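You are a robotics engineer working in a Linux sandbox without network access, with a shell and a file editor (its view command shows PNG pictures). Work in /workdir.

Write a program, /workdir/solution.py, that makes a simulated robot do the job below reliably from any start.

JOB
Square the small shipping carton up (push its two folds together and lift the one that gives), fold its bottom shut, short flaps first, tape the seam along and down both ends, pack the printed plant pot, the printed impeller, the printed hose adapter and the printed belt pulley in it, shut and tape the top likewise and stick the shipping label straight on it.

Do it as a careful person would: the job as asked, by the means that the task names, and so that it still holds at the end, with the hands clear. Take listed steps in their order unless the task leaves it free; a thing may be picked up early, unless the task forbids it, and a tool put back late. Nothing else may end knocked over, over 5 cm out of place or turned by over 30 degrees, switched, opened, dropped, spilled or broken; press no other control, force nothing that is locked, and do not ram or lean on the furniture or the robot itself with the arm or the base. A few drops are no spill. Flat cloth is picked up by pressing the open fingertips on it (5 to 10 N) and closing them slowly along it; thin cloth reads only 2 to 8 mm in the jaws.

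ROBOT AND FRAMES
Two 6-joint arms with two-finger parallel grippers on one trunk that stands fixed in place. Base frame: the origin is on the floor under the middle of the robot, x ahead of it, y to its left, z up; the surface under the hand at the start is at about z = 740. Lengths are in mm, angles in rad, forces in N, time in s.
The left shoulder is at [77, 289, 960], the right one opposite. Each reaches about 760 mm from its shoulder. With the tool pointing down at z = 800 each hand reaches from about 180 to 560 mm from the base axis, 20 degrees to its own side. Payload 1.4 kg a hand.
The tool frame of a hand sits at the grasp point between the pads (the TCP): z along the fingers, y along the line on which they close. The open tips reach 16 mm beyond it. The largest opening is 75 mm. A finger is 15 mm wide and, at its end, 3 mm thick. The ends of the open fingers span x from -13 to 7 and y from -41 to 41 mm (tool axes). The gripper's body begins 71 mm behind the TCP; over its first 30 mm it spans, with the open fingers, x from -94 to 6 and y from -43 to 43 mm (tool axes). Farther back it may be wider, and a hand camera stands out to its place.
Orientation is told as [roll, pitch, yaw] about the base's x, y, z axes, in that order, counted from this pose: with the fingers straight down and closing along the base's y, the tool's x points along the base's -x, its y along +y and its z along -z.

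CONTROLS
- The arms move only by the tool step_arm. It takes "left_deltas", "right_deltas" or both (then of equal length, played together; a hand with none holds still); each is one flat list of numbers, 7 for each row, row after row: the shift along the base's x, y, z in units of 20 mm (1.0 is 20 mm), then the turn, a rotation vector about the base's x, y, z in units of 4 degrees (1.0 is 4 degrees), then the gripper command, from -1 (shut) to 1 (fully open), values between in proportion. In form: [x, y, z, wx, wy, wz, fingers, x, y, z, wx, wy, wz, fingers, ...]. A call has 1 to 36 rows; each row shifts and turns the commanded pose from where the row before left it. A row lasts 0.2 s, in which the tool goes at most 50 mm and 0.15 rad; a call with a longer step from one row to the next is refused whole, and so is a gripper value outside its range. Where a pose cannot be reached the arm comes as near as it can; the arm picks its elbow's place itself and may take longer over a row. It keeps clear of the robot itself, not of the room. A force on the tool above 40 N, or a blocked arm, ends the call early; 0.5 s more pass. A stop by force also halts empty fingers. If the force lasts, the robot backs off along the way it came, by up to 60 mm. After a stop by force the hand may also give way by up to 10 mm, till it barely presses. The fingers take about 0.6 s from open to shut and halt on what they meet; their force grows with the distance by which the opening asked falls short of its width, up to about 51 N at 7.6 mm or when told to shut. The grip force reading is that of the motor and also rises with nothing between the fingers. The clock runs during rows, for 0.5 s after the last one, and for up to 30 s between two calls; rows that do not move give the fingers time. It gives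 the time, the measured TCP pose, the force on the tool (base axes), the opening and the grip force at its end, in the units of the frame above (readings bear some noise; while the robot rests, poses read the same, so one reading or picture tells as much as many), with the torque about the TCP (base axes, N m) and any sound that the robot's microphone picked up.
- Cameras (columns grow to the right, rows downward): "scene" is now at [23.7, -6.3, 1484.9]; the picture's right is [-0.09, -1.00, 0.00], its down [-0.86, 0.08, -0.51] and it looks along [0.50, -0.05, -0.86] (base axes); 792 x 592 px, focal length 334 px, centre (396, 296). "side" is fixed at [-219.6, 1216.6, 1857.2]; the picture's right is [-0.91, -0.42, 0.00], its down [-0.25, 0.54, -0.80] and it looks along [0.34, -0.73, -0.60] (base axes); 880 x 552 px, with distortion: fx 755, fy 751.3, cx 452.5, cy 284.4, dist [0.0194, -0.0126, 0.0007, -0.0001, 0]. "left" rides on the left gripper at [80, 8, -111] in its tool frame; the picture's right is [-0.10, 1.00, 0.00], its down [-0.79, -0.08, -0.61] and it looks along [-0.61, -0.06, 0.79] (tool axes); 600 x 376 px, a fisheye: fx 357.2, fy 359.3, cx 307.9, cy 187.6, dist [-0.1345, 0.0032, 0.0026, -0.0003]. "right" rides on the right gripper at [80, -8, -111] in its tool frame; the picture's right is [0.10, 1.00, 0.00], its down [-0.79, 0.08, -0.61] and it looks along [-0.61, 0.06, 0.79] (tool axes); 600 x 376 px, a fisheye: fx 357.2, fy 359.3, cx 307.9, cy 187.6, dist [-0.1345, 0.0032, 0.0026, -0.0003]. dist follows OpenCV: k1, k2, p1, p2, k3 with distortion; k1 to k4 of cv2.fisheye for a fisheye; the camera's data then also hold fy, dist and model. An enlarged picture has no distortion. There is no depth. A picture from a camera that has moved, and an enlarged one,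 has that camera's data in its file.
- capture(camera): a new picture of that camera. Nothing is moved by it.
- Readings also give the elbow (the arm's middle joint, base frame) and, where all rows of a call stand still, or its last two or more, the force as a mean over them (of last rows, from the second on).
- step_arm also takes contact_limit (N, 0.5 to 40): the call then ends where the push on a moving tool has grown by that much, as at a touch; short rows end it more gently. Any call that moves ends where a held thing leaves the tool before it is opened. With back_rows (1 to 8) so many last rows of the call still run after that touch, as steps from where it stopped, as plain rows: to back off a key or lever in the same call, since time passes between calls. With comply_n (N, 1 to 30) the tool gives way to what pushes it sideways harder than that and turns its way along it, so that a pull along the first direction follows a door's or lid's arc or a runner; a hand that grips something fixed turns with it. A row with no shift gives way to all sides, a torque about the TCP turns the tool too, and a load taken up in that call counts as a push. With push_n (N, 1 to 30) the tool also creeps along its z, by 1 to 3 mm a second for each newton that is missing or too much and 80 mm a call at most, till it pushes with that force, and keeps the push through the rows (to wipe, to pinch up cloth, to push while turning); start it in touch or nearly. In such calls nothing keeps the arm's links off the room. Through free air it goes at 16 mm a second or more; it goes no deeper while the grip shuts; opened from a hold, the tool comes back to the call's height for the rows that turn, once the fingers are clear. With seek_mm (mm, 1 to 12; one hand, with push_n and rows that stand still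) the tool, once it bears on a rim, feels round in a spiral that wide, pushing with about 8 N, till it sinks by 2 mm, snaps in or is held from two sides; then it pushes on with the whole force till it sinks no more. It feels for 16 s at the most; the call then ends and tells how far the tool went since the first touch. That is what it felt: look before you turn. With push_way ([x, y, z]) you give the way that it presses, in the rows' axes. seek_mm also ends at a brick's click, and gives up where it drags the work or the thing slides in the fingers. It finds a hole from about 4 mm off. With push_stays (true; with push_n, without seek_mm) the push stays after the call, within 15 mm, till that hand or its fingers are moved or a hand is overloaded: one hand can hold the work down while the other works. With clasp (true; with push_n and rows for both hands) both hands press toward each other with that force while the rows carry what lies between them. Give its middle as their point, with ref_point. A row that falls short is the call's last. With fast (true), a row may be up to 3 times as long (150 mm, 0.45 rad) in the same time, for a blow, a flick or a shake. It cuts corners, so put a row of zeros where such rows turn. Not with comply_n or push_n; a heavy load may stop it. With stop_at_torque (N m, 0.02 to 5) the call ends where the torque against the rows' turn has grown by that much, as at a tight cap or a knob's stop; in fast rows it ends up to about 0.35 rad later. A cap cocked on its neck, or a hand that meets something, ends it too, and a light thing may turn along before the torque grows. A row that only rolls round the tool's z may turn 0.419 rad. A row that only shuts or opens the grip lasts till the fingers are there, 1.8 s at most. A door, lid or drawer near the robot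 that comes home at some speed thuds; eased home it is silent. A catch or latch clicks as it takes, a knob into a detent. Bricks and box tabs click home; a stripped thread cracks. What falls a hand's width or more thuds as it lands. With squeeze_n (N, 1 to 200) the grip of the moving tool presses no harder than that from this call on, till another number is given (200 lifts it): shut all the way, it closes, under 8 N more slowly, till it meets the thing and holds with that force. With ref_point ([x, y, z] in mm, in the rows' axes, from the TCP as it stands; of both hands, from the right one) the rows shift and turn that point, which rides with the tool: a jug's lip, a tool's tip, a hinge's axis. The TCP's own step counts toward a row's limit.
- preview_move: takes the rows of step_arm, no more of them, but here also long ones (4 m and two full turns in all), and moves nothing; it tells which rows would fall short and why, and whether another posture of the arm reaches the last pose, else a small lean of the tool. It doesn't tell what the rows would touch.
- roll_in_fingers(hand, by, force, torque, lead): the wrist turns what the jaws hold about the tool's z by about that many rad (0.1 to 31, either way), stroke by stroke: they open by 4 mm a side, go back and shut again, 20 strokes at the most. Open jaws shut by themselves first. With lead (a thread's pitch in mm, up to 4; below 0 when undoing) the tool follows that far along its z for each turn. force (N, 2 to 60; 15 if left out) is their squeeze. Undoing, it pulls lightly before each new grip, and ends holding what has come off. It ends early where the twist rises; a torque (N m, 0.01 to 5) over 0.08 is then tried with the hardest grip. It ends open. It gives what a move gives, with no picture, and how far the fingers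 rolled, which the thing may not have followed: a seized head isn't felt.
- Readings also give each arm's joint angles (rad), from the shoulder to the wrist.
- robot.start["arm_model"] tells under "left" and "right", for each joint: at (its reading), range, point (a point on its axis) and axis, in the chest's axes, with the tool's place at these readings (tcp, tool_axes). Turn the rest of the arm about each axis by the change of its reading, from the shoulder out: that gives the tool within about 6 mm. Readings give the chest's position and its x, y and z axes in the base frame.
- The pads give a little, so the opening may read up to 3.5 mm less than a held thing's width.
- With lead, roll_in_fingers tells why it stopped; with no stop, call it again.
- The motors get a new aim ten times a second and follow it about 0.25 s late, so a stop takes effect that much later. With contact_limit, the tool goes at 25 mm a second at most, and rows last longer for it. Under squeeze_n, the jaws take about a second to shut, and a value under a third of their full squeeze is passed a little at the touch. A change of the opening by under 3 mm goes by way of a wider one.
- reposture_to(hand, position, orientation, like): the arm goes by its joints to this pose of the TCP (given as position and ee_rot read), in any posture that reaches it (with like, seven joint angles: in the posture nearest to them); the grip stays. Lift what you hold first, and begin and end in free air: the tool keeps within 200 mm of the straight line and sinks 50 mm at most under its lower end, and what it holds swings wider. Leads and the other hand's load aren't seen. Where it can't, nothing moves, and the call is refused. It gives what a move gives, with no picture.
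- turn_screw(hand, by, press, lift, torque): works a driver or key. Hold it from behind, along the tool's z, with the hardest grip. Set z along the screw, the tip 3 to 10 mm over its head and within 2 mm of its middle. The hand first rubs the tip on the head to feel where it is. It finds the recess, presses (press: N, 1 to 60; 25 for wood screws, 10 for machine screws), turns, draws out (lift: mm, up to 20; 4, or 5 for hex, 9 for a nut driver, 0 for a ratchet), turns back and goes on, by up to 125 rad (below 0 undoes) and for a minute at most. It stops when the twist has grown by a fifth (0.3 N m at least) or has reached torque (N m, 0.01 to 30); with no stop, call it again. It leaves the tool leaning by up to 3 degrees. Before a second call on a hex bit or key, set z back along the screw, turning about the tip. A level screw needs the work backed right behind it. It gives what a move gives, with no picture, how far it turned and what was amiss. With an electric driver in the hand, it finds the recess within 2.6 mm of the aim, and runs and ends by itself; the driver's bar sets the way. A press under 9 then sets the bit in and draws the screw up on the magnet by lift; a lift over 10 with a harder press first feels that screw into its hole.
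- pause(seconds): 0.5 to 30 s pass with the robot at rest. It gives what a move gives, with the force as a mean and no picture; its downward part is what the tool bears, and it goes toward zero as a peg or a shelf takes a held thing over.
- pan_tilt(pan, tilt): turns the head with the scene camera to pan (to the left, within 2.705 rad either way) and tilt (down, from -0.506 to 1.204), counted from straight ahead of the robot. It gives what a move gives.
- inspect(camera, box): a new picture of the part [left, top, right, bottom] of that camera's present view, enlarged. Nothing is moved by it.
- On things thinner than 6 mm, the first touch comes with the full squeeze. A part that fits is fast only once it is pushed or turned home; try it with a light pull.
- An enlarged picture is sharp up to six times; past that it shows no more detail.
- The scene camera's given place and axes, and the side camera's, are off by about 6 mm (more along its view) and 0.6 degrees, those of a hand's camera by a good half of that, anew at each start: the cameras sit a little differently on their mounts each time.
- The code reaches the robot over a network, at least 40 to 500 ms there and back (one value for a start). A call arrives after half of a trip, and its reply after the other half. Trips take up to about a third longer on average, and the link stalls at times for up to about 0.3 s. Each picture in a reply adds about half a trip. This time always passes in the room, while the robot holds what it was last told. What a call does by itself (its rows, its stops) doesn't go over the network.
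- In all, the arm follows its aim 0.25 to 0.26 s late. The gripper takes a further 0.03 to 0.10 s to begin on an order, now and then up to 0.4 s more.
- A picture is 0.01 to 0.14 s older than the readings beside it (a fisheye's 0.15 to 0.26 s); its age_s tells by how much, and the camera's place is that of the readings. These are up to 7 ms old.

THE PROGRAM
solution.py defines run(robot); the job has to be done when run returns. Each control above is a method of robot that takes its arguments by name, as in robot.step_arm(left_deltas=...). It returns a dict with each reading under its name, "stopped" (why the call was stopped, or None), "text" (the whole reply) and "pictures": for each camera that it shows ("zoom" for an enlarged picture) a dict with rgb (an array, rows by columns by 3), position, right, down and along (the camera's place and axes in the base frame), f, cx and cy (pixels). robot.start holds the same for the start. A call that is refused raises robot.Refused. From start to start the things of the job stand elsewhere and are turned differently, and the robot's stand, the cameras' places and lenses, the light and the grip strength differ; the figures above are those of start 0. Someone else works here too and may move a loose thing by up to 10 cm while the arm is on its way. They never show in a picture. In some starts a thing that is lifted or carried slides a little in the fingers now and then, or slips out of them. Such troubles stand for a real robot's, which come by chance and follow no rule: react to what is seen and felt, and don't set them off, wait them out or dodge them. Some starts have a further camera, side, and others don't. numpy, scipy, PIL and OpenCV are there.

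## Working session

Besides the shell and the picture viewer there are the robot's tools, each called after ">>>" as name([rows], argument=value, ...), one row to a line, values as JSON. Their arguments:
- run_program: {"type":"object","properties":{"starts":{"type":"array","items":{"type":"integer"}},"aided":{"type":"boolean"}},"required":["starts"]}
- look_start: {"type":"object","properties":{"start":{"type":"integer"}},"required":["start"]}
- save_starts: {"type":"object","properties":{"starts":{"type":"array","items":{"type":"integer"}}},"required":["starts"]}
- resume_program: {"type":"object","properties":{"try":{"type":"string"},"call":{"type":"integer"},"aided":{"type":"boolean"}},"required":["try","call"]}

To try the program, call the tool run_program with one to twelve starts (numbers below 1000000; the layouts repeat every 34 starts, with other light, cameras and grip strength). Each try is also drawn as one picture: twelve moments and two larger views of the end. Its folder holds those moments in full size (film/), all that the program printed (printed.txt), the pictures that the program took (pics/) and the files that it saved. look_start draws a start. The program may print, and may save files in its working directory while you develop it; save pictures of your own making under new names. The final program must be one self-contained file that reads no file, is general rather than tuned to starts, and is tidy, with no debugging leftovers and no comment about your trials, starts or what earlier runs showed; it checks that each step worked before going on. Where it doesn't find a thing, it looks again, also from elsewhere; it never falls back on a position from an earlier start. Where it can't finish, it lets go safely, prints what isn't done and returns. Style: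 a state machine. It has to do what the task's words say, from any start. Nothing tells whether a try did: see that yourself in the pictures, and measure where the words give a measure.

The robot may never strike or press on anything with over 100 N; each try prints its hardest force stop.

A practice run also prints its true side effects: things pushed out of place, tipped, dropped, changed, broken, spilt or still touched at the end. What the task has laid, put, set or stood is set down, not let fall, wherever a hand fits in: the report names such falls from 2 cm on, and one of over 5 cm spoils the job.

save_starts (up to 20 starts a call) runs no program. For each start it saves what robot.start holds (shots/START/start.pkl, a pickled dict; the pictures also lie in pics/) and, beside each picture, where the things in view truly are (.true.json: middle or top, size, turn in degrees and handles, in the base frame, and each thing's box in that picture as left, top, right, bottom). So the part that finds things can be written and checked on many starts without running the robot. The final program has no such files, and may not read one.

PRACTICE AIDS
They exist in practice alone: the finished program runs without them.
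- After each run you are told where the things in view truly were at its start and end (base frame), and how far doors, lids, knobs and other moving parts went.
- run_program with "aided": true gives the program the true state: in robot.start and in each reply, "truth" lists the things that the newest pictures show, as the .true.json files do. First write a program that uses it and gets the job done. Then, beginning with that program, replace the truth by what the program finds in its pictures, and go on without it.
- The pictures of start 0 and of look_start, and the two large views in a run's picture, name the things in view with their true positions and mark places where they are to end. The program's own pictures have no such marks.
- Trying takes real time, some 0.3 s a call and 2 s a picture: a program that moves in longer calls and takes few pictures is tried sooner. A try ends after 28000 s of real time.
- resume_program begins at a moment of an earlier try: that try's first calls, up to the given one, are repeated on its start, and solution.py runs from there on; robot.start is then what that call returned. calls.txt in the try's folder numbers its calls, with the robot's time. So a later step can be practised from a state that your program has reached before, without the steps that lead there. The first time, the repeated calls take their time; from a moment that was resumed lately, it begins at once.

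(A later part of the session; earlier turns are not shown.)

```bash
cd /workdir; sed -n 1,480p src/60_job.py
```

```text
# ---------------------------------------------------------------- the job

STEPS = ("square the carton up", "fold its bottom shut", "tape its bottom", "pack the parts", "fold its top shut", "tape its top",
         "put the tape gun back", "stick the label on")
MOST_VISITS = {"make_room": 8, "align": 10, "stand_up": 10, "turn_over": 10, "pack": 14, "recover": 16}          # 5 for any other state

CLASP = 5.5                             # the force with which the hands hold the carton between them

Carried = namedtuple("Carried", "hand part spot tilt")


def together(aims_of, values):
    """Lists of aims for both hands, one for each value."""
    return {hand: [aims_of(hand, value) for value in values] for hand in HANDS}


class Job:
    """The state machine. A state does one step and returns the name of the next one."""

    def __init__(self, robot):
        self.arms = Arms(robot)
        self.eyes = Eyes(robot, self.arms)
        self.scene = Scene()
        self.plan = self.gun_home = None
        self.state = self.retry = "survey"
        self.visits = Counter()
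        self.undone = list(STEPS)
        self.top = UPSIDE_DOWN          # the height of the face that is being shut
        self.hold = None                # how the left hand holds the long flaps down
        self.grip = None                # how the right hand holds the gun
        self.carried = None             # the part that a hand holds
        self.skew = None                # how the left hand holds the label
        self.fallen_in = None           # a part that left the hand over the carton
        self.packed = []

    def run(self):
        while self.state != "done":
            self.step()
        print("Not done: " + "; ".join(self.undone) if self.undone else "The job is done.")

    def step(self):
        """Runs one state. After trouble the job recovers and goes on at self.retry, by default that same state."""
        state = self.state
        self.visits[state, self.top] += 1
        if self.visits[state, self.top] > MOST_VISITS.get(state, 5):
            state = "give_up"
        if state != "recover":
            self.retry = state
        try:
            self.state = getattr(self, state)()
        except Trouble as trouble:
            print(f"{state}: {trouble}")
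            self.state = "recover"

    def finished(self, step):
        self.undone = [other for other in self.undone if other != step]

    # ------------------------------------------------------------ when something goes wrong

    def recover(self):
        self.let_go()
        for part in PARTS if self.plan else ():
            if part not in self.scene.parts and part not in self.packed:
                self.look_for_lost(part)
        return self.retry

    def give_up(self):
        """Leaves the hands free and the gun where it was found."""
        self.hold = None
        for tidy_up in (self.let_go, self.return_label, self.let_go) + (self.return_gun, self.let_go) * 2 * bool(self.gun_home):
            with suppress(Trouble):
                tidy_up()
        return "done"

    def return_label(self):
        if self.skew is not None:
            over = label_aim(Spot(*self.scene.feeder.at(20)[:2], self.scene.feeder.yaw), LABEL_HEIGHT + 20, self.skew, 35)
            self.travel(left=over.shifted(70 * Z))
            self.arms.move(8, left=over)
            self.skew = self.arms.burden["left"] = None

    def let_go(self):
        """Draws the hands back, puts down what they still hold and brings them to rest."""
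        arms = self.arms
        arms.pause(1.5)
        if self.grip and arms.width("right") < 10:
            self.grip = arms.burden["right"] = None
        if self.carried and arms.width(self.carried.hand) < 10:
            self.fallen_in = self.carried.part if self.over_carton(arms.pose(self.carried.hand).tip, 10) else None
            arms.burden[self.carried.hand] = self.carried = None
        if self.skew is not None and arms.width("left") < .12:
            self.skew = arms.burden["left"] = None
        hands = ("right",) if self.hold else HANDS
        if self.hold:
            arms.move(8, left=self.hold)
        for hand in hands:
            with suppress(Trouble):
                self.draw_back(hand)
        for hand in sorted(hands, key=lambda hand: bool(arms.burden[hand])):
            with suppress(Trouble):
                self.rest(hand)
            arms.resync(hand)
        if self.grip:
            self.lay_gun(self.plan.parking)
        if self.carried:
            self.stand_part(self.carried.spot)
        self.rest(*hands)

    def draw_back(self, hand):
        """Frees the fingers of a sheet that they pinch, or lifts the hand off the work and out of the carton."""
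        arms, here = self.arms, self.arms.pose(hand)
        if norm(here.position - rest_aim(hand).position) < 40:
            return
        if not arms.burden[hand] and arms.opening[hand] == SHUT and .12 < arms.width(hand) < 6:
            arms.move(8, **{hand: here})
            arms.fingers(hand, 22)
            arms.move(15, **{hand: here.back(70)})
        else:
            rim = TABLE + self.scene.carton_size[1][2] if self.over_carton(here.tip, -5) else TABLE
            arms.move(12, **{hand: [here.back(10), here.back(10).shifted(max(45, rim + 35 - here.tip[2]) * Z)]})

    def look_for_lost(self, part):
        """A part that has left the hand is on the table, or in the carton if it was over that."""
        try:
            self.look_for_part(part)
        except Trouble:
            if part != self.fallen_in:
                raise
        if self.retry == "pack" and (part not in self.scene.parts or self.over_carton(self.scene.parts[part].origin, 20)):
            self.scene.parts.pop(part, None)
            self.packed.append(part)

    def over_carton(self, point, margin):
        carton = self.scene.carton
        return carton is not None and (np.abs((point - carton.origin) @ carton.axes)[:2] < vec(END, FLANK) + margin).all()

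    # ------------------------------------------------------------ moving and looking

    def travel(self, without=None, speed=36, **goals):
        if clearance(Sweep(goals.items()).spheres, self.scene.fixed_boxes()) < -6:
            raise Trouble("something stands where the hand is to go")
        table = [table_box(self.scene.bench)] if self.scene.bench else []
        self.arms.travel(self.scene.boxes(without) + table, speed, **goals)

    def rest(self, *hands):
        self.travel(**{hand: rest_aim(hand) for hand in hands})

    def search(self, what, finder):
        """Looks for a thing from straight ahead, then with the head turned, then from the resting hands."""
        found = finder(self.eyes.overview())
        for pan in () if found else (-.45, .45, 0):
            view = self.eyes.view(self.eyes.picture(pan, 1.05))
            found = found or finder(view)
        for hand in HANDS:
            if not found and not self.arms.burden[hand] and self.arms.pose(hand).position[2] > 1150:
                found = finder(self.eyes.from_hand(hand))
        if not found:
            raise Trouble(f"the {what} was not found")
        return found

    def look_for_gun(self):
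        rough = self.search("tape gun", lambda view: find_gun(view, self.scene.bench))
        self.scene.gun = find_gun(self.eyes.close_up(rough.at(0, 0, 30), 260), self.scene.bench) or rough

    def without_gun(self, view):
        """Strikes the gun out of a view, since it has the colours of the carton and of a part."""
        view.hide([box.corners() for box in gun_boxes(self.scene.gun)] if self.scene.gun else [])
        return view

    def look_for_part(self, part, view=None):
        def finder(view):
            return find_part(self.without_gun(view), part, self.scene.bench)

        self.scene.parts[part] = view and finder(view) or self.search(part.name, finder)

    def look_for_label(self):
        bench = self.scene.bench
        label = find_label(self.eyes.close_up(bench.at(270, 150, 60), 330), bench) or self.search("label", lambda view: find_label(view, bench))
        self.scene.feeder = Spot(*label.at(-LABEL_AHEAD)[:2], label.yaw)
        return label

    def carton_view(self, height=80):
        """A close-up of the carton, with other things of its colours struck out."""
        view = self.eyes.close_up(self.scene.carton.at(0, 0, height), 320)
        view.hide(board_pictures(self.scene.board, 16) if self.scene.board else [])
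        return self.without_gun(view)

    def look_at_carton(self, shape, *extra, least=.75):
        """Updates the carton's spot and gives the shape's extra values."""
        view = self.carton_view()
        spot, values, quality = fit_carton(view, self.scene.carton, shape, extra)
        if quality < .88 or spot.off(self.scene.carton)[0] > 20:
            spot, values, quality = max((spot, values, quality), fit_carton(view, self.scene.carton, shape, extra, 100), key=lambda fit: fit[2])
        if quality < least:
            raise Trouble("the carton does not look as it should")
        self.scene.carton = spot
        return values

    # ------------------------------------------------------------ getting ready

    def survey(self):
        scene = self.scene
        self.travel(**{hand: rest_aim(hand).opened(SHUT) for hand in HANDS})
        view = self.eyes.calibrate()
        scene.bench = find_bench(view) or self.search("table", find_bench)
        scene.carton = find_flat(view, scene.bench) or self.search("carton", lambda other: find_flat(other, scene.bench))
        self.look_for_gun()
        self.look_for_label()
        for part in PARTS:
            self.look_for_part(part, view)
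        view.hide([scene.carton.put(corners(FLAT_LOW, FLAT_HIGH))])
        scene.board = find_board(view, scene.bench)
        self.plan = Plan(scene)
        return "make_room"

    def make_room(self):
        """Sets aside the parts that stand where the work is to be done."""
        for part in PARTS:
            self.set_aside(part)
        return "fetch_gun"

    def set_aside(self, part):
        """Moves a part to a better spot, if it needs one."""
        hand, spot = self.plan.better_spot(part)
        if spot:
            self.pick(hand, part, TILTS)
            self.stand_part(spot)
            self.rest(hand)

    def stand_part(self, spot):
        """Stands the part that is carried on the table."""
        hand, part, _, tilt = self.carried
        way, _, _ = best_grasp(hand, part, spot, (tilt,), self.scene.boxes())
        self.travel(**{hand: part_aim(part, spot, way, tilt, 60)})
        self.set_down(hand, part_aim(part, spot, way, tilt, 10))
        self.scene.parts[part] = spot
        self.arms.move(**{hand: part_aim(part, spot, way, tilt, 75)})

    def reach_round(self, hand, aim_of, spot, refine, thing):
        """Brings the open fingers round a thing, by the hand's camera and by the feel of the table.

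        aim_of(spot) is the grip on it. Gives that grip as it turned out, or None where the thing is not at the spot.
        """
        arms = self.arms
        self.travel(**{hand: aim_of(spot).shifted(66 * Z)})
        seen = refine(self.eyes.from_hand(hand), spot, None)
        if seen and 15 < seen.off(spot)[0] < 45:
            spot = seen
            self.travel(thing, **{hand: aim_of(spot).shifted(66 * Z)})
            seen = refine(self.eyes.from_hand(hand), spot, None)
        if not seen or seen.off(spot)[0] > 15:
            return None
        spot = Spot(*(spot.origin + .6 * (seen.origin - spot.origin - arms.beyond(hand, arms.aim[hand])))[:2], spot.yaw)
        height = 14
        for _ in range(2):              # a touch well above the table may be a finger that has landed on the thing
            grip = aim_of(spot)
            low = grip.shifted((TABLE + height + 12 - grip.tip[2]) * Z)
            arms.move(12, **{hand: [low.shifted(22 * Z), low]})
            height += 12 - arms.touch(height + 40, **{hand: (low, -Z)})[hand] - 7 * abs(grip.axes[2, 0])
            arms.move(**{hand: grip.shifted((height + 5) * Z)})
            spot = seen = refine(self.eyes.from_hand(hand), seen, height)
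            if not seen or norm(aim_of(seen).tip - grip.tip) > 25:
                arms.move(15, **{hand: low.shifted(50 * Z)})
                return None
            if height < 10:
                break
        grip = aim_of(seen).shifted((height + 3) * Z)
        arms.move(8, **{hand: grip})
        arms.settle(hand)
        return grip

    def pick(self, hand, part, tilts):
        """Picks a part up, with the tool leaning by one of the tilts."""
        arms, scene, spot = self.arms, self.scene, self.scene.parts[part]
        way, tilt, _ = best_grasp(hand, part, spot, tilts, scene.boxes(part))
        try:
            grip = self.reach_round(hand, lambda at: part_aim(part, at, way, tilt, opening=WIDE), spot,
                                    lambda view, at, height: refine_part(view, part, at, height), part)
        finally:
            del scene.parts[part]
        if not grip:
            raise Trouble(f"the {part.name} was not under the hand")
        self.carried, arms.burden[hand] = Carried(hand, part, spot, tilt), part_burden(part, tilt)
        arms.fingers(hand, SHUT, 22)
        arms.move(15, **{hand: grip.shifted(70 * Z).opened(SHUT)})
        self.check_carried()

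    def check_carried(self):
        if self.arms.width(self.carried.hand) < 10:
            raise Trouble(f"the {self.carried.part.name} is not in the hand")

    def set_down(self, hand, aim):
        """Lowers a part from just above till it stands, and lets go."""
        arms = self.arms
        arms.move(12, **{hand: aim.shifted(8 * Z)})
        depth = arms.touch(**{hand: (aim, -Z)})[hand]
        arms.move(**{hand: aim.shifted((1 - depth) * Z)})
        self.check_carried()
        self.carried = arms.burden[hand] = None
        arms.fingers(hand, min(WIDE, arms.width(hand) + 12))

    def fetch_gun(self):
        """Lays the gun down near by, turned so that it can be taken up the way in which it works."""
        self.look_for_gun()
        self.carry_gun(self.plan.parking)
        return "align"

    def carry_gun(self, spot):
        self.take_gun(best_gun_grip([self.scene.gun, spot], self.scene.boxes("gun")))
        self.lay_gun(spot)
        self.rest("right")

    def take_gun(self, grip):
        arms, scene = self.arms, self.scene
        aim = self.reach_round("right", lambda spot: gun_grip_aim(spot, grip, 0, 60), scene.gun, refine_gun, "gun")
        if not aim:
            raise Trouble("the tape gun was not under the hand")
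        if not 17 < arms.fingers("right", SHUT) < 27:
            arms.fingers("right", 60)
            raise Trouble("the tape gun was not gripped")
        self.gun_home = self.gun_home or scene.gun
        self.grip, arms.burden["right"], scene.gun = grip, gun_burden(grip), None
        arms.move(10, right=aim.shifted(75 * Z).opened(SHUT))

    def lay_gun(self, spot):
        arms = self.arms
        self.travel(speed=26, right=gun_grip_aim(spot, self.grip, 70))
        arms.move(12, right=gun_grip_aim(spot, self.grip, 15))
        arms.move(5, right=gun_grip_aim(spot, self.grip, 0))
        arms.burden["right"] = None
        arms.move(5, right=gun_grip_aim(spot, self.grip, -1))
        arms.fingers("right", 56)
        arms.move(18, right=gun_grip_aim(spot, self.grip, 80))
        self.grip, self.scene.gun = None, spot

    def look_for_flat(self):
        self.scene.carton = self.search("flat carton", lambda view: find_flat(view, self.scene.bench))
        self.scene.carton_size = (FLAT_LOW, FLAT_HIGH)
        return self.scene.carton

    def slide(self, goal, aim_of, height, shape):
        """Slides the carton over the table, under a fingertip of each hand."""
        arms, start = self.arms, self.scene.carton
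        self.travel(**{hand: aim_of(hand, start, height + 35) for hand in HANDS})
        self.check_carton(shape)
        depths = arms.touch(**{hand: (aim_of(hand, start, height + 2), -Z) for hand in HANDS})

        def dragging(hand, share):
            aim, ahead = (aim_of(hand, start.towards(goal, s), height + 2 - depths[hand]) for s in (share, share + .01))
            return aim.pushing(-5 * Z + (2.2 * unit(ahead.tip - aim.tip) if share else 0))

        arms.move(8, **together(dragging, np.linspace(0, 1, 2 + int(start.off(goal)[1] / 8))))
        self.scene.carton = goal
        arms.move(12, **together(lambda hand, lift: aim_of(hand, goal, height + lift), (4, 40)))
        self.rest(*HANDS)

    def align(self):
        """Slides the flat carton to where it can be squared."""
        flat, goal = self.look_for_flat(), self.plan.squaring
        distance, angle = flat.off(goal)
        if self.plan.squaring_cost(flat) < self.plan.squaring_cost(goal) + 100 * self.visits["align", self.top] or distance < 8 and angle < 3:
            return "square"
        self.slide(goal, drag_aim, 10, [corners(FLAT_LOW, FLAT_HIGH)])
        return "align"

    def check_carton(self, bodies):
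        """Makes sure, with the hands already near, that the carton is still where it was seen."""
        view, carton = self.carton_view(40), self.scene.carton
        here, _, quality = fit_carton(view, carton, lambda: bodies)
        if quality < .85:
            here = max((here, _, quality), fit_carton(view, carton, lambda: bodies, (), 100), key=lambda fit: fit[2])[0]
        distance, angle = here.off(carton)
        if distance > 16 or angle > 8:
            self.scene.carton = here
            raise Trouble("the carton has been moved")

    # ------------------------------------------------------------ squaring and turning the carton

    def pin(self, flat):
        """Wedges the left fingertips in between the near flaps, while the right ones keep the carton from sliding."""
        arms = self.arms
        depths = arms.touch(40, left=(pin_aim(flat, -108, 22), -Z), right=(hold_aim(flat, 30), -Z))
        upper, hold = 22 - depths["left"], hold_aim(flat, 30 - depths["right"]).pushing(-11 * Z)
        arms.move(10, right=hold)
        for below in (6, 8, 4.5, 9):
            arms.move(10, left=[pin_aim(flat, -112, upper + 14), pin_aim(flat, -148, upper + 10), pin_aim(flat, -148, upper - below + 1)])
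            error = arms.beyond("left", pin_aim(flat, -148, upper - below))[2]
            for deep in (-117, -109, -101)[:1 + self.visits["square", self.top]]:
                arms.move(4, left=pin_aim(flat, deep, upper - below - .5 * error))
                across = (arms.pose("left").tip - flat.origin) @ flat.across
                if across < deep - 4:
                    break
            arms.move(4, left=pin_aim(flat, across, upper - 8).pushing(3 * flat.across - 10 * Z))
            if 6.5 < TABLE + upper - arms.pose("left").tip[2] < 13:
                return pin_aim(flat, across, upper - 8)
            arms.move(10, left=pin_aim(flat, -148, upper + 10))
        raise Trouble("the fingertips did not get in between the flaps")

    def square(self):
        """Pins the lower wall by its flap, and feels for the fold that gives."""
        arms, flat, self.retry = self.arms, self.scene.carton, "align"
        self.travel(left=pin_aim(flat, -108, 45), right=hold_aim(flat, 45))
        self.check_carton([corners(FLAT_LOW, FLAT_HIGH)])
        pin = self.pin(flat).pushing(3 * flat.across - 15 * Z)
        arms.move(left=[pin] * 2, right=[hold_aim(flat, 45), fold_aim(flat, 0, 170, 40)])
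        height = 9 - arms.touch(right=(fold_aim(flat, 0, 167, 6), -Z))["right"]
        arms.move(8, right=fold_aim(flat, 0, 165, height))
        depth = arms.touch(right=(fold_aim(flat, 0, 156, height), flat.along))["right"]
        stages = [(angle, 152 - angle / 18) for angle in (0, 0, 5, 10, 20, 35, 50, 70, 90, 105, 120, 135, 137)]
        return self.raise_fold(pin, Spot(*flat.at(depth - 4)[:2], flat.yaw), height, stages, 8)

    def raise_fold(self, pin, flat, height, stages, seconds):
        """Pushes the end wall up, by (angle, radius), and holds it well past square, since it springs back."""
        arms, radius, self.retry = self.arms, stages[-1][1], "stand_up"

        def raising(hand, stage):
            angle = stage[0]
            way = np.interp(angle, (15, 50), (1, sin(angle))) * (flat.along - .38 * flat.across) + min(0, cos(angle)) * Z
            push = np.interp(angle, (10, 45, 120, 135), (7, 2.5, 2.5, 3.5)) * way
            return pin.pushing(-.8 * level(push)) if hand == "left" else fold_aim(flat, *stage, height).pushing(push)

        self.scene.carton_size = (vec(-END, -TUBE, 0), vec(END, TUBE, 2 * FLANK))
        arms.move(7, **together(raising, stages))
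        arms.pause(seconds)
        arms.move(12, left=[pin] * 5, right=[fold_aim(flat, angle, radius + 5, height) for angle in (125, 110, 95, 80)] + [fold_aim(flat, 62, 177, height)])
        arms.move(15, left=[pin.free().shifted(10 * Z), pin_aim(flat, -134, 48)], right=[fold_aim(flat, 55, 190)] * 2)
        self.rest(*HANDS)
        return "stand_up"

    def look_at_lying_carton(self):
        """Gives the angle at which its end walls stand."""
        view = self.carton_view()
        fits = [fit_carton(view, self.scene.carton, lambda angle: [lying_shape(angle)], [skew], 50) for skew in (10, 50, 90)]
        spot, (skew,), quality = max(fits, key=lambda fit: fit[2])
        if quality < .75:
            raise Trouble("the carton does not look as it should")
        self.scene.carton = spot
        return skew

    def square_again(self):
        """Pins the carton that stands open but leans, and pushes it past square once more."""
        arms, skew, self.retry = self.arms, self.look_at_lying_carton(), "stand_up"
        flat = self.scene.carton
        self.travel(left=pin_aim(flat, -130, 48), right=fold_aim(flat, skew - 20, 175))
        arms.move(12, left=pin_aim(flat, -112, 22), right=fold_aim(flat, skew - 15, 125))
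        height = 8 - arms.touch(left=(pin_aim(flat, -112, 8), -Z))["left"]
        pin = pin_aim(flat, -112, height).pushing(3 * flat.across - 15 * Z)
        return self.raise_fold(pin, flat, 3, [(angle, 125) for angle in (skew - 12, *steps(skew - 12, 138, 15))], min(10, 92 - skew))

    def clasp(self, quarter, share, shape, spots):
        """Presses both hands on the end walls, and gives the gap between where they bear and where the walls were seen."""
        arms, gap = self.arms, 0

        def beside(lift, *pressing):
            return {hand: clasp_aim(hand, spots[hand], quarter, share, lift - 20 * share, *pressing) for hand in HANDS}

        self.travel(**beside(25, 24))
        self.check_carton(shape)
        arms.move(15, **beside(0, 22))
        while gap > -25:
            arms.move(6, **beside(0, gap, CLASP))
            error = sum(arms.beyond(hand, arms.aim[hand]) @ spots[hand].along * SIDE[hand] for hand in HANDS) / 2
            gap += error
            if error > -3:
                return gap
        raise Trouble("the hands did not bear on the end walls")

    def carry_carton(self, quarter, shape, turned=0):
        """Takes the carton between both hands, swings its near side up unless it is turned already, and sets it down square on."""
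        arms, goal = self.arms, self.plan.square_on
        starts = {hand: by_end_wall(hand, self.scene.carton) for hand in HANDS}
        gap = self.clasp(quarter, turned, shape, starts)

        def carrying(hand, stage):
            share, lift = stage
            return clasp_aim(hand, starts[hand].towards(goal, min(1, 1.6 * share)), quarter, max(turned, share), -20 if turned else lift, gap, CLASP)

        self.scene.carton_size = (vec(-END, -TUBE, 0), vec(END, TUBE, 2 * TUBE))
        arms.move(9, 4, **together(carrying, [(0, 0), (0, 26)] + [(share, 32) for share in steps(0, 1, .17)]))
        arms.move(5, **together(carrying, [(1, -5)]))
```

```bash
cd /workdir; sed -n 480,901p src/60_job.py
```

```text
        arms.move(5, **together(carrying, [(1, -5)]))
        self.scene.carton = goal

    def unclasp(self):
        arms, along = self.arms, self.plan.square_on.along
        arms.move(10, **together(lambda hand, away: arms.aim[hand].free().shifted(SIDE[hand] * away * along + away / 2 * Z), (0, 28)))
        self.rest(*HANDS)

    def look_at_tube(self):
        """Gives the angle between the walls of the carton that stands with both ends open."""
        return self.look_at_carton(lambda angle: [tube_shape(angle)], 90)[0]

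    def true_up(self):
        """Shifts the hands that clasp the standing carton against each other, till its corners are square."""
        for _ in range(3):
            error = 91 - self.look_at_tube()
            if abs(error) < 2.5:
                break
            self.arms.move(4, **{hand: self.arms.aim[hand].shifted(SIDE[hand] * END * sin(error) * self.plan.square_on.across) for hand in HANDS})

    def stand_up(self):
        """Stands the squared carton on one of its open ends."""
        self.scene.carton, posture = find_posture(self.carton_view(), self.scene.carton, 204, 204)
        if posture == "open":
            self.scene.carton_size = (vec(-END, -FLANK, 0), vec(END, FLANK, 2 * TUBE))
            skew = self.look_at_tube()
            if abs(skew - 90) < 7:
                self.finished("square the carton up")
                return "crease_short_flaps"
            self.carry_carton(STAND_UP, [tube_shape(skew)], 1)
        else:
            skew = self.look_at_lying_carton()
            if skew < 80:
                return "align" if skew < 15 else "square_again"
            self.carry_carton(STAND_UP, [lying_shape(skew)])
        with suppress(Trouble):
            self.true_up()
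        self.unclasp()
        return "stand_up"

    def look_at_open_carton(self, short):
        """Gives the shape of the standing carton, whose short flaps are folded in by an angle, and its long flaps' angles."""
        near, far = self.look_at_carton(lambda *long: standing_shape(self.top, (short, short, *long)), 0, 0)
        return standing_shape(self.top, (short, short, near, far)), near, far

    def face_open_carton(self, short):
        """As look_at_open_carton, but shoves the carton back first if it has strayed from its station."""
        seen = self.look_at_open_carton(short)
        start, goal = self.scene.carton, self.plan.square_on
        if start.off(goal)[0] < 42 and start.off(goal)[1] < 14:
            return seen
        self.carry_carton(STAND_UP if self.top == UPSIDE_DOWN else SET_UPRIGHT, seen[0], 1)
        self.unclasp()
        return self.look_at_open_carton(short)

    # ------------------------------------------------------------ shutting a face

    def crease_short_flaps(self):
        """Folds the short flaps half way, one at a time, while the other hand keeps the light carton from sliding."""
        arms, top = self.arms, self.top
        first = 0 if top == UPSIDE_DOWN else -15
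        shape, _, _ = self.face_open_carton(first)
        carton = self.scene.carton
        self.travel(**{hand: short_flap_aim(hand, carton, top, first, 35) for hand in HANDS})
        self.check_carton(shape)
        for hand, other in OTHER.items():
            arms.move(15, **{other: [brace_aim(other, carton, top, 22), brace_aim(other, carton, top)],
                             hand: [short_flap_aim(hand, carton, top, first, gap) for gap in (30, 15)]})
            for angles in (range(first, 46, 15), (60, 75, 90, 105)):
                arms.move(10, **{hand: [short_flap_aim(hand, carton, top, angle, 0, 1.5 + angle / 66) for angle in angles]})
                if norm(arms.beyond(hand, arms.aim[hand])) > 25:
                    self.retry = "spread_long_flaps" if top == UPRIGHT else self.retry
                    raise Trouble("a short flap did not give")
            arms.move(15, **{other: [brace_aim(other, carton, top, 22)] * 3,
                             hand: [short_flap_aim(hand, carton, top, *stage) for stage in ((70,), (35, 12), (0, 35))]})
        return "fold_short_flaps"

    def fold_short_flaps(self):
        """Folds both short flaps in, well past level, since they spring back."""
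        arms, carton, top, last, self.retry = self.arms, self.scene.carton, self.top, 165, "crease_short_flaps"
        arms.move(15, **together(lambda hand, angle: short_flap_aim(hand, carton, top, angle, 20), (0, 25)))
        arms.move(10, **together(lambda hand, angle: short_flap_aim(hand, carton, top, angle, 0, angle / 41), range(45, last + 1, 15)))
        if max(norm(arms.beyond(hand, arms.aim[hand])) for hand in HANDS) > 22:
            raise Trouble("the short flaps did not go down")
        arms.pause(8 if top == UPSIDE_DOWN else 15)
        arms.move(15, **together(lambda hand, angle: short_flap_aim(hand, carton, top, angle), range(last - 15, 59, -15)))
        arms.move(**{hand: short_flap_aim(hand, carton, top, 45, 50) for hand in HANDS})
        self.rest(*HANDS)
        return "fold_long_flaps"

    def draw_carton(self, start, goal, far):
        """Draws the open carton over the table by its far flap, which the left hand pinches."""
        self.arms.move(10, 3, left=[pinch_aim(start.towards(goal, share), self.top, far, 4, -1) for share in np.linspace(0, 1, 6)]
                       + [pinch_aim(goal, self.top, far)])
        self.scene.carton = goal

    def fold_long_flaps(self):
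        """Draws the carton round by its far flap, folds both long flaps and leaves the left hand holding them down."""
        arms, top, goal = self.arms, self.top, self.plan.taping
        shape, _, far = self.look_at_open_carton(90)
        start = self.scene.carton
        start = start.turned(max(0, SQUARE_ON + 2 - start.yaw), start.at(80, FLANK))
        self.travel(left=pinch_aim(start, top, far, opening=50).back(70))
        self.check_carton(shape)
        arms.move(15, left=pinch_aim(start, top, far))
        if not 1.2 < arms.fingers("left", SHUT) < 6:
            arms.fingers("left", 40)
            arms.move(15, left=arms.aim["left"].back(70))
            raise Trouble("the far flap was not gripped")
        self.draw_carton(start, goal, far)
        self.look_at_open_carton(90)
        carton = self.scene.carton
        pinch = pinch_aim(goal, top, far)

        def folding(hand, angle):
            push = near_flap_aim(carton, top, angle, 0, np.interp(angle, (0, 20, 40, 80, 90), (1.5, 5.5, 6.5, 7, 10)))
            force, at = push.loads[0]
            return push if hand == "right" else pinch.pushing(-(force @ carton.across) * carton.across, at).pushing(-5 * Z, carton.at(30))

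        self.travel(right=near_flap_aim(carton, top, 0, 40))
        self.fold_near_flap(folding, carton, far)
        most = next((angle for angle in (76, 70, 64) if Sweep([("left", pinch_aim(carton, top, angle))]).cost([]) < 150), 58)
        self.retry = "refold_long_flaps"
        arms.move(8, 4, left=[pinch_aim(carton, top, angle, 0, 5) for angle in steps(0, most, 13)])
        arms.pause(4)
        free = most - 31
        arms.move(8, 4, left=[pinch_aim(carton, top, most - 16, 0, 3), pinch_aim(carton, top, free)])
        arms.fingers("left", 22)
        arms.move(15, left=pinch_aim(carton, top, free).back(75))
        return self.hold_long_flaps(free - 8)

    def fold_near_flap(self, folding, carton, far):
        """Where a short flap that has risen again is in the near flap's way, the carton goes back to have that folded."""
        arms = self.arms
        for angles in (range(0, 51, 10), range(60, 91, 10)):
            arms.move(8, 4, **together(folding, angles))
            if norm(arms.beyond("right", arms.aim["right"])) > 21:
                self.retry = "crease_short_flaps"
                arms.move(12, left=pinch_aim(carton, self.top, far), right=arms.pose("right").back(50))
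                self.rest("right")
                self.draw_carton(carton, self.plan.square_on.turned(5, self.plan.square_on.origin), far)
                raise Trouble("the near flap did not go down")

    def hold_long_flaps(self, far):
        """Presses the far flap down from an angle; the left fingers then span the seam, and relieve the right hand."""
        arms, carton, top = self.arms, self.scene.carton, self.top
        self.scene.carton_size = (vec(-END, -FLANK, 0), vec(END, FLANK, top + 60))
        over = straddle_aim(carton, top, far, 8)
        self.travel(left=over.shifted(45 * Z))
        arms.move(12, left=over)
        arms.move(6, left=[straddle_aim(carton, top, angle, 0, np.interp(angle, (far, 90), (1, 7))) for angle in steps(far, 90, 9)])
        off = near_flap_aim(carton, top, 90)
        arms.move(8, left=straddle_aim(carton, top).pushing(-20 * Z), right=off.shifted(4 * Z))
        if not -16 < arms.beyond("left", arms.aim["left"])[2] < 14:
            raise Trouble("the long flaps did not go down")
        arms.move(right=off.shifted(12 * Z).back(60))
        self.scene.carton_size, self.hold = (vec(-END, -FLANK, 0), vec(END, FLANK, top)), arms.aim["left"]
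        self.rest("right")
        self.finished("fold its bottom shut" if top == UPSIDE_DOWN else "fold its top shut")
        return "tape"

    def refold_long_flaps(self):
        """Presses the long flaps down again after the hands have had to let go of them."""
        far, = self.look_at_carton(lambda angle: standing_shape(self.top, (90, 90, 70, angle)), 60)
        distance, angle = self.scene.carton.off(self.plan.taping)
        if far < 28 and angle < 25:
            return "fold_long_flaps"
        if angle > 10 or distance > 45:
            self.slide(self.plan.taping, slide_aim, self.top, standing_shape(self.top))
            return "refold_long_flaps"
        self.scene.carton_size = (vec(-END, -FLANK, 0), vec(END, FLANK, self.top + 60))
        self.travel(right=near_flap_aim(self.scene.carton, self.top, 20, 40))
        self.arms.move(8, 4, right=[near_flap_aim(self.scene.carton, self.top, angle, 0, angle / 18) for angle in range(20, 91, 10)])
        return self.hold_long_flaps(min(far, 70) - 8)

    def look_at_shut_carton(self):
        self.look_at_carton(lambda: standing_shape(self.top))
        return self.scene.carton

    def tape(self):
        """Rolls the tape up the right end, along the seam and down the left end. If it snaps on the way, a second strip follows."""
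        arms, top = self.arms, self.top
        carton = self.look_at_shut_carton()
        t, hold = carton.along, self.hold
        self.look_for_gun()
        self.take_gun(REVERSED_GRIP)
        grip = self.grip

        def roller(along, up, pitch, force=0 * Z):
            return roller_aim(carton, grip, along, top + up, pitch, force)

        def roller_error():
            return arms.beyond("right", arms.aim["right"], arms.aim["right"].loads[0][1])

        def correct(shift):
            nonlocal grip
            grip = grip._replace(position=grip.position + shift @ arms.aim["right"].axes @ grip.axes.T)

        def press(force, stages, pull=0, slant=0, **left):
            """Rolls from stage to stage, and takes the place where the roller bears at each as its true one."""
            for stage in stages:
                for _ in range(2):
                    arms.move(6, 4, right=roller(*stage, force + pull), **left)
                    error = roller_error() @ unit(force)
                    correct(error * (unit(force) + slant))
                    if abs(error) < 6:
                        break
                if abs(error) > 14:
                    raise Trouble("the roller did not bear on the carton")

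        self.travel(speed=26, right=roller(-165, -8, -15))
        arms.pause(.5)
        view = self.eyes.close_up(carton.at(-175, 0, top + 60), 220)
        grip = refine_grip(view, arms.pose("right"), grip)
        sight = carton.at(-165, 0, top) - view.position         # the roller's place along this line is left for the wall to tell
        arms.move(10, right=[roller(-160, -50, -15), roller(-140, -56, -15)])
        arms.sounds.clear()
        press(8.5 * t, [(-125, -56, -15), (-125, -21, -15)], slant=.5 * (sight / (sight @ t) - t), left=hold.pushing(-3.5 * t))
        arms.move(6, right=roller(-135, -21, -15), left=hold)
        arms.move(8, right=[roller(-135, 19, -15), roller(-104, 19, -15)])
        for _ in range(2):
            if roller_error() @ t < -9:         # the roller hangs low and has met the corner
                correct(13 * Z)
                arms.move(6, right=roller(-104, 19, -15))
        press(-12 * Z, [(-104, 12, -15), (-41, 12, -15)])
        if not arms.heard("rip"):
            raise Trouble("no tape came off the roll")
        self.hold, self.retry = None, "refold_long_flaps"
        arms.move(10, left=[hold.free(), hold.free().shifted(68 * Z + 40 * t)])
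        self.rest("left")
        press(-12 * Z, [(25, 12, 5), (65, 12, 28), (99, 12, 48)])
        pitch = 48 + top / 10
        arms.move(8, right=[roller(99, 12, 48), roller(101, 28, 50), roller(138, 24, 55), roller(140, -15, pitch)])
        steadying = [steady_aim(carton, top + 3, skew) for skew in (53, 47, 41, 35, 29)]
        steady = next((aim for aim in steadying if arms.room_for("left", aim) > 15), steadying[-1])
        self.travel(left=steady.shifted(9 * Z).back(30))
        steady = steady.shifted(-arms.touch(left=(steady, -Z))["left"] * Z).pushing(-15 * Z)
        arms.move(8, left=[steady.eased(.4), steady], right=[roller(129, -15, pitch, -2 * t), roller(125, -15, pitch, -3.5 * t)])
        press(-7.5 * t, [(125, -15, pitch), (125, -58, pitch - 5)], -2 * Z)
        self.retry = "refold_long_flaps" if arms.heard("snap") else "check_tape"
        arms.move(6, right=roller(141, -50, pitch - 5))
        arms.move(12, left=[steady.free(), steady.shifted(12 * Z).back(40)])
        self.rest("left")
        arms.move(10, right=[roller(150, -20, 50), roller(160, 60, 35)])
        self.lay_gun(self.plan.parking)
        self.rest("right")
        return self.retry

    def check_tape(self):
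        self.retry = "refold_long_flaps"
        carton = self.look_at_shut_carton()
        if taped_share(self.carton_view(), carton, self.top) < .8:
            raise Trouble("the tape does not cover the seam")
        self.finished("tape its bottom" if self.top == UPSIDE_DOWN else "tape its top")
        return "turn_over" if self.top == UPSIDE_DOWN else "return_gun"

    def turn_over(self):
        """Brings the carton round to where both hands can take it, and turns it by quarters till it is open at the top."""
        scene, goal = self.scene, self.plan.square_on
        scene.carton, name = find_posture(self.carton_view(), scene.carton, 168, 168)
        low, high, quarter = POSTURES[name]
        scene.carton_size, shape = (low, high), [corners(low, high)]
        self.look_at_carton(lambda: shape)
        if name == "open":
            self.top = UPRIGHT
            return "spread_long_flaps"
        if scene.carton.off(goal)[0] > 40 or scene.carton.off(goal)[1] > 12:
            self.slide(goal, slide_aim, high[2], shape)
        else:
            self.carry_carton(quarter, shape)
            self.unclasp()
        return "turn_over"

    # ------------------------------------------------------------ packing

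    def spread(self, long, short):
        """Folds the long or the short top flaps outward; the short ones stand at an angle to begin with."""
        arms = self.arms
        shape, _, _ = self.face_open_carton(short)
        carton = self.scene.carton

        def spreading(hand, stage):
            return spread_aim(hand, carton, long, *stage)

        self.travel(**{hand: spreading(hand, (0, 22, 0, 120)) for hand in HANDS})
        self.check_carton(shape)
        arms.move(12, **together(spreading, [(0, 22)]))
        arms.move(8, **together(spreading, [(angle, 0, (1.5 if long else 1) * (.8 + angle / 12)) for angle in (0, 12, 24, 33 if long else 36)]))
        arms.pause(4)
        arms.move(12, **together(spreading, [(20,), (5,), (0, 10, 0, 120)]))
        self.scene.carton_size = (vec(-END - 20, -FLANK - 12, 0), vec(END + 20, FLANK + 12, UPRIGHT + FLAP))
        self.rest(*HANDS)

    def spread_long_flaps(self):
        """Long flaps that lean inward would catch the short ones."""
        self.spread(True, -SPREAD if self.packed else 0)
        return "pack" if self.packed else "spread_short_flaps"

    def spread_short_flaps(self):
        """This lets the hands in."""
        self.spread(False, 0)
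        return "pack"

    def pack(self):
        """Stands the next part on the carton's floor."""
        arms, part = self.arms, next((part for part in PARTS if part not in self.packed), None)
        if not part:
            self.finished("pack the parts")
            return "crease_short_flaps"
        hand, slot = part.hand, SLOTS[part]
        shape, near, far = self.face_open_carton(-SPREAD)
        carton = self.scene.carton
        if best_grasp(hand, part, self.scene.parts[part], (slot.tilt,), self.scene.boxes(part))[2] > 500:
            self.set_aside(part)
        self.pick(hand, part, (slot.tilt,))
        middle = FLAP * (sin(near) - sin(far)) / 2
        way_in = [slot_aim(part, carton, slot.entry, middle, height) for height in (200, 120, 75)]
        self.travel(speed=28, **{hand: way_in[0]})
        arms.settle(hand)
        self.check_carton(shape)
        self.check_carried()
        arms.move(12, **{hand: way_in[1:] + [slot_aim(part, carton, slot.entry, 0, slot.height + 8), slot_aim(part, carton, slot.along, slot.across, slot.height)]})
        self.set_down(hand, slot_aim(part, carton, slot.along, slot.across, 10))
        self.packed.append(part)
        clear = [slot_aim(part, carton, slot.along, .85 * slot.across, 42), slot_aim(part, carton, slot.entry, .3 * slot.across, 66)]
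        arms.move(15, **{hand: clear + way_in[::-1]})
        self.rest(hand)
        return "pack"

    # ------------------------------------------------------------ finishing

    def return_gun(self):
        self.look_for_gun()
        distance, angle = self.scene.gun.off(self.gun_home or self.scene.gun)
        if distance < 22 and angle < 14:
            self.finished("put the tape gun back")
            return "fetch_label"
        self.carry_gun(self.gun_home)
        return "return_gun"

    def fetch_label(self):
        """Pinches the label's free end and peels it off its feeder."""
        arms, label = self.arms, self.look_for_label()
        skew, tilt = best_label_grip(label, self.scene.boxes("feeder"))
        for depth in (16, 23, 30):
            grip = label_aim(label, LABEL_HEIGHT, skew, tilt, depth)
            self.travel(left=grip.back(depth + 28).opened(36))
            arms.settle("left")
            arms.move(8, left=arms.aim["left"].shifted((depth + 28) * grip.axes[:, 2]))
            if arms.fingers("left", SHUT) > .15:
                break
            arms.fingers("left", 36)
            arms.move(10, left=grip.back(depth + 28))
        else:
            raise Trouble("the label was not gripped")
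        arms.move(6, left=[grip.shifted(back * label.along + up * Z) for back, up in ((18, 8), (60, 32), (85, 85))])
        self.skew, self.retry, arms.burden["left"] = skew, "stick_label", label_burden(skew)
        arms.move(12, left=grip.shifted(85 * label.along + 130 * Z))
        return "stick_label"

    def stick_label(self):
        """Checks how the label hangs, lays it on the carton, and presses it on from its far end as the left hand lets go."""
        if self.skew is None:
            return "fetch_label"
        arms, carton, skew = self.arms, self.look_at_shut_carton(), self.skew

        def holding(spot, height, back=0, tilt=35):
            return label_aim(Spot(*spot.at(back)[:2], spot.yaw), UPRIGHT + height, skew, tilt)

        shown = Spot(*self.eyes.camera.on_level(self.eyes.camera.pixels(carton.at(0, 0, UPRIGHT)), TABLE + UPRIGHT + 65)[:2], carton.yaw)
        self.travel(speed=22, left=holding(shown, 85, 0, 5))
        self.check_carton(standing_shape(UPRIGHT))
        seen = refine_label(self.eyes.close_up(carton.at(0, 0, UPRIGHT), 170), carton, shown, 86, 5)
        if not seen:
            raise Trouble("the label is not in the hand")
        goal = label_goal(carton)
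        askew = wrap(seen.yaw - shown.yaw)
        held = Spot(*(goal.origin + shown.origin - seen.origin)[:2], goal.yaw).turned(np.clip(askew, -1.5, 1.5) - askew, goal.origin)
        arms.move(10, 4, left=[holding(held, 110, 0, 20), holding(held, 100)])
        arms.move(5, left=holding(held, 19))
        self.skew, arms.burden["left"], self.retry = None, None, "smooth_label"
        label = self.look_at_label() or goal
        with suppress(Trouble):
            self.travel(right=smoothing_aim(label, -38, UPRIGHT + 40))
            self.smooth(label, -38, 8)
        arms.fingers("left", 8)
        arms.move(4, left=[holding(held, *stage) for stage in ((21, 12), (33, 22, 40), (48, 32, 45), (68, 42, 50), (103, 50, 55))])
        self.rest("left")
        arms.move(10, right=[arms.aim["right"].free(), arms.aim["right"].free().shifted(35 * Z)])
        return "smooth_label"

    def look_at_label(self):
        carton = self.scene.carton
        return refine_label(self.eyes.close_up(carton.at(0, 0, UPRIGHT), 170), carton, label_goal(carton))

    def smooth_label(self):
        arms = self.arms
        self.rest("right")
        self.look_at_carton(lambda: standing_shape(UPRIGHT), least=.6)
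        label = self.look_at_label()
        if not label:
            raise Trouble("the label is not on the carton")
        self.travel(right=smoothing_aim(label, 0, UPRIGHT + 35))
        for along in (0, 38):
            arms.move(10, right=smoothing_aim(label, along, UPRIGHT + 30))
            self.smooth(label, along, 7)
            arms.move(10, right=[arms.aim["right"].free(), arms.aim["right"].free().shifted(35 * Z)])
        self.rest("right")
        label = self.look_at_label()
        if not label:
            raise Trouble("the label did not stay on the carton")
        if label.off(self.scene.carton)[1] < 8:
            self.finished("stick the label on")
        return "done"

    def smooth(self, label, along, force):
        height = UPRIGHT + 4 - self.arms.touch(right=(smoothing_aim(label, along, UPRIGHT + 4), -Z))["right"]
        self.arms.move(8, right=smoothing_aim(label, along, height, force))


def run(robot):
    Job(robot).run()
```

```bash
cd /workdir; cat src/40_poses.py; ./mk none
```

```text
# ---------------------------------------------------------------- the poses of each manoeuvre

SQUARE_ON, ASLANT = 90.0, 139.0           # the seam's heading for two-handed work, and for taping
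SPREAD = 12                               # how far the short top flaps stand out for packing


def outward(hand, point):
    """The level direction from a shoulder to a point."""
    return unit(level(point - (60, 300 * SIDE[hand], 0)))


def from_above(hand, point, least_tilt):
    """The shut fingertips at a point, with the tool leaning away from its shoulder, the more the farther off that is."""
    way, tilt = outward(hand, point), (norm(level(point - (60, 300 * SIDE[hand], 0))) - 330) / 6
    return fingertip(point, axes(leaning(way, float(np.clip(tilt, least_tilt, 46))), -way), SHUT)


def drag_aim(hand, flat, height):
    return from_above(hand, flat.at(70 if hand == "left" else -190, 0, height), 5)


def pin_aim(flat, across, height):
    """The left fingertips, which slip in between the near flaps and hold the lower one down."""
    way = heading(flat.yaw - 107)
    return fingertip(flat.at(-20, across, height), axes(leaning(way, 33), cross(Z, way)), SHUT)


def hold_aim(flat, height):
    """The right fingertips on the far flaps, opposite the left ones."""
    return from_above("right", flat.at(-15, 88, height), 30)


def fold_aim(flat, angle, radius=150, height=3):
    """The right fingertips on the fold that gives, with the end wall raised to an angle."""
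    lean = .3 + .25 * float(np.clip((angle - 60) / 40, 0, 1))
    tool = axes(.1 * flat.across + lean * flat.along - (1.02 - .4 * lean) * Z, -flat.across)
    return fingertip(flat.at(-112 - radius * cos(angle), -30, height + radius * sin(angle)), tool, SHUT)


# A quarter turn about the seam's direction, near side up. From the middle of the walls, as the carton is before: how far it
# reaches down and away from the robot, and where the fingertips go (away, up). They are open, and so turn it with them.
Quarter = namedtuple("Quarter", "below beyond axle")
STAND_UP = Quarter(FLANK, TUBE, (0, 14))
LAY_DOWN = Quarter(TUBE, FLANK, (-12, -6))
SET_UPRIGHT = Quarter(FLANK, WALL / 2 + 3, (-17, 13))

# The ways in which the carton with the taped bottom can be: the box that it fills, and the turn that it needs next.
Posture = namedtuple("Posture", "low high quarter")
POSTURES = {"upside down": Posture((-END, -FLANK, 0), (END, FLANK, UPSIDE_DOWN), LAY_DOWN),
            "lying": Posture((-END, -WALL / 2 - 4, 0), (END, TUBE, 2 * FLANK), SET_UPRIGHT),
            "backwards": Posture((-END, -TUBE, 0), (END, WALL / 2 + 4, 2 * FLANK), STAND_UP),
            "open": Posture((-END, -FLANK, 0), (END, FLANK, UPRIGHT + FLAP), None)}


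def by_end_wall(hand, carton):
    """The spot at which a carton that stood square on would have its end wall, on a hand's side, in the same place."""
    return carton.turned(SQUARE_ON - carton.yaw, carton.at(SIDE[hand] * END))


def clasp_aim(hand, carton, quarter, share, lift=0, gap=0, force=0):
    """The fingertips on an end wall, part of the way through a quarter turn."""
    inward, turn = -SIDE[hand] * carton.along, rot(carton.along, 90 * share)
    tool = axes(cos(58) * leaning(carton.across, 65 - 90 * share) + sin(58) * inward, inward)
    height = quarter.beyond * sin(90 * share) + quarter.below * cos(90 * share) + lift
    point = carton.at(SIDE[hand] * (END + gap), 0, height) + turn @ (quarter.axle[0] * carton.across + quarter.axle[1] * Z)
    return fingertip(point, tool, 62).pushing(force * inward)


def slide_aim(hand, carton, height):
    """The shut fingertips on the squared carton's upper side, to slide it about."""
    return from_above(hand, carton.at(SIDE[hand] * 88, 0, height), 32)


def short_flap_aim(hand, carton, top, angle, gap=0, force=0, radius=50):
    out = SIDE[hand] * carton.along
    up_the_flap, off_the_flap = cos(angle) * Z - sin(angle) * out, cos(angle) * out + sin(angle) * Z
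    point = carton.at(SIDE[hand] * 108.5, 0, top - 8) + radius * up_the_flap + (6 + gap) * off_the_flap
    tilt = float(np.interp(angle, (0, 75, 115, 165), (50, 25, 25, 8)))
    return fingertip(point, axes(leaning(-out, tilt), out), SHUT).pushing(-force * off_the_flap)


def brace_aim(hand, carton, top, gap=0):
    """The fingertips on an end wall, just under its flap."""
    return short_flap_aim(hand, carton, top, 0, gap, 0, -4)


def spread_aim(hand, carton, long, angle, gap=0, force=0, radius=55):
    """The shut fingertips inside a long or a short top flap, which is folded out by an angle."""
    side = SIDE[hand] * carton.along
    out, hinge = (SIDE[hand] * carton.across, 74.5) if long else (side, 108.5)
    way, tilt = (unit(.4 * carton.across - side), 33) if long else (carton.across, 12)
    up_the_flap, onto_the_flap = cos(angle) * Z + sin(angle) * out, cos(angle) * out - sin(angle) * Z
    point = carton.at(0, 0, UPRIGHT - 7) + hinge * out + radius * up_the_flap - (6 + gap) * onto_the_flap + 1.5 * long * gap * side
    return fingertip(point, axes(leaning(way, tilt), -way), SHUT).pushing(force * onto_the_flap)


def pinch_aim(carton, top, angle=0, lift=0, down=0, opening=None):
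    """The left fingers round the end of the far long flap, which is folded in by an angle."""
    t, n = carton.along, carton.across
    up_the_flap = cos(angle) * Z - sin(angle) * n
    tool = axes(-sin(62) * t - cos(62) * up_the_flap, cos(62) * t - sin(62) * up_the_flap)
    aim = Aim(carton.at(80, 74.5, top - 4 + lift) + 50 * up_the_flap, tool, (), opening)
    return aim.pushing(-down * Z, carton.at(30))


def near_flap_aim(carton, top, angle, gap=0, force=0):
    n = carton.across
    up_the_flap, off_the_flap = cos(angle) * Z + sin(angle) * n, sin(angle) * Z - cos(angle) * n
    point = carton.at(-35, -74.5, top - 4) + np.interp(angle, (0, 20, 40, 90), (56, 58, 64, 58)) * up_the_flap + (4 + gap) * off_the_flap
    return fingertip(point, axes(leaning(n, 55 - angle / 3) + .25 * carton.along, -n), SHUT).pushing(-force * off_the_flap)


def straddle_aim(carton, top, angle=90, gap=0, force=0):
    """The left fingertips, one over each long flap; the far flap is folded in by an angle."""
    n = carton.across
    up_the_flap, off_the_flap = cos(angle) * Z - sin(angle) * n, sin(angle) * Z + cos(angle) * n
    point = carton.at(70, 74.5, top - 4) + 46 * up_the_flap + (5 + gap) * off_the_flap
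    return fingertip(point - 31 * n, axes(leaning(-carton.along, 27), -Z), 60).pushing(-force * off_the_flap, point)


def steady_aim(carton, top, skew=53):
    """The left fingertips on the top near the seam, clear of the tape gun. More skew makes the arm stiffer, but lowers its elbow."""
    way = heading(carton.yaw + 180 - skew)
    return fingertip(carton.at(np.interp(skew, (29, 53), (48, 60)), 20, top), axes(leaning(way, 40), -way) @ rot(Z, -8), SHUT)


# A grip on the tape gun's handle: the tool's pose in the gun's frame. The gun is fetched by a plain one and
# works by the reversed one, with the hand's camera towards the roll.
PLAIN_GRIPS = {tilt: Aim(vec(-80, -17, -4), axes(leaning(X, tilt), -X)) for tilt in (0, 12, 24, 36)}
REVERSED_GRIP = Aim(vec(-42, -17, -4), axes(leaning(X, 10), X))


def gun_grip_aim(gun, grip, lift=0, opening=None):
    return Aim(gun.put(grip.position + (GUN_HALF + lift) * Z), gun.axes @ grip.axes, (), opening)


def gun_burden(grip):
    spheres = np.column_stack([(GUN_SPHERES[:, :3] - grip.position) @ grip.axes, GUN_SPHERES[:, 3]])
    return Burden(spheres, 5.0, (vec(25, -5, -3) - grip.position) @ grip.axes)


def roller_aim(carton, grip, along, height, pitch, force=np.zeros(3), across=0):
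    """The hand's pose that puts the roller's axis square across the seam; at pitch 0 the gun points straight down."""
    t = carton.along
    x, y = leaning(-t, pitch), -leaning(t, 90 - pitch)
    gun = np.column_stack([x, y, cross(x, y)])
    point = carton.at(along, across, height)
    return Aim(point + gun @ (grip.position - ROLLER), gun @ grip.axes).pushing(force, point)


def part_aim(part, spot, way, tilt, height=0, opening=None):
    """The fingers round a part, the tool leaning along a way with its camera trailing."""
    return Aim(spot.at(0, 0, height + part.grip + TIP * cos(tilt)), axes(leaning(way, tilt), -way), (), opening)


def part_burden(part, tilt):
    radius, height = part_size(part)
    down = vec(sin(tilt), 0, cos(tilt))
    return Burden(np.r_[down * (part.grip + TIP * cos(tilt) - height / 2), radius + 3][None], 0, np.zeros(3))


TILTS = (8, 20, 35, 47)                   # at more than the last, the hand's camera would meet the table

# Where each part goes in the carton, how far the tool leans so that the hand fits in, where the hand enters, and at
# what height it moves aside. The places are a little too far out: the hand then nudges the carton, and so is at its wall.
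Slot = namedtuple("Slot", "along across tilt entry height")
SLOTS = {IMPELLER: Slot(-84, 24, 40, -60, 26), PULLEY: Slot(84, -24, 40, 61, 26),
         ADAPTER: Slot(33, 25, 14, 25, 42), POT: Slot(-26, -25, 11, -19, 52)}
FLOOR = 7.0


def slot_aim(part, carton, along, across, height):
    """The hand with a part, so high over the carton's floor. High up it leans more, which lengthens its reach."""
    tilt = max(SLOTS[part].tilt, np.interp(height, (75, 120, 200), (11, 24, 38)))
    return part_aim(part, Spot(*carton.at(along, across)[:2], 0), -SIDE[part.hand] * carton.along, tilt, FLOOR + height)


def label_goal(carton):
    return Spot(*carton.at(0, -18)[:2], carton.yaw)


def label_aim(label, height, skew, tilt, depth=13, opening=None):
    """The left fingers above and below the label's free end, at an angle to its length; the label dips by the tilt."""
    way = heading(label.yaw + 180 + skew)
    tool = rot(label.across, tilt) @ axes(way, cross(Z, way))
    return fingertip(label.at(LABEL_LENGTH / 2, 0, height) + depth * way, tool, opening)


def label_burden(skew):
    return Burden(np.r_[rot(Y, -skew) @ vec(0, 0, 45), 50][None], 0, np.zeros(3))


def smoothing_aim(label, along, height, force=0):
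    """The right fingertips on the label's middle line."""
    way = heading(label.yaw - 50)
    return fingertip(label.at(along, 0, height), axes(leaning(way, 35), -way), SHUT).pushing(-force * Z)


10:13:40
```

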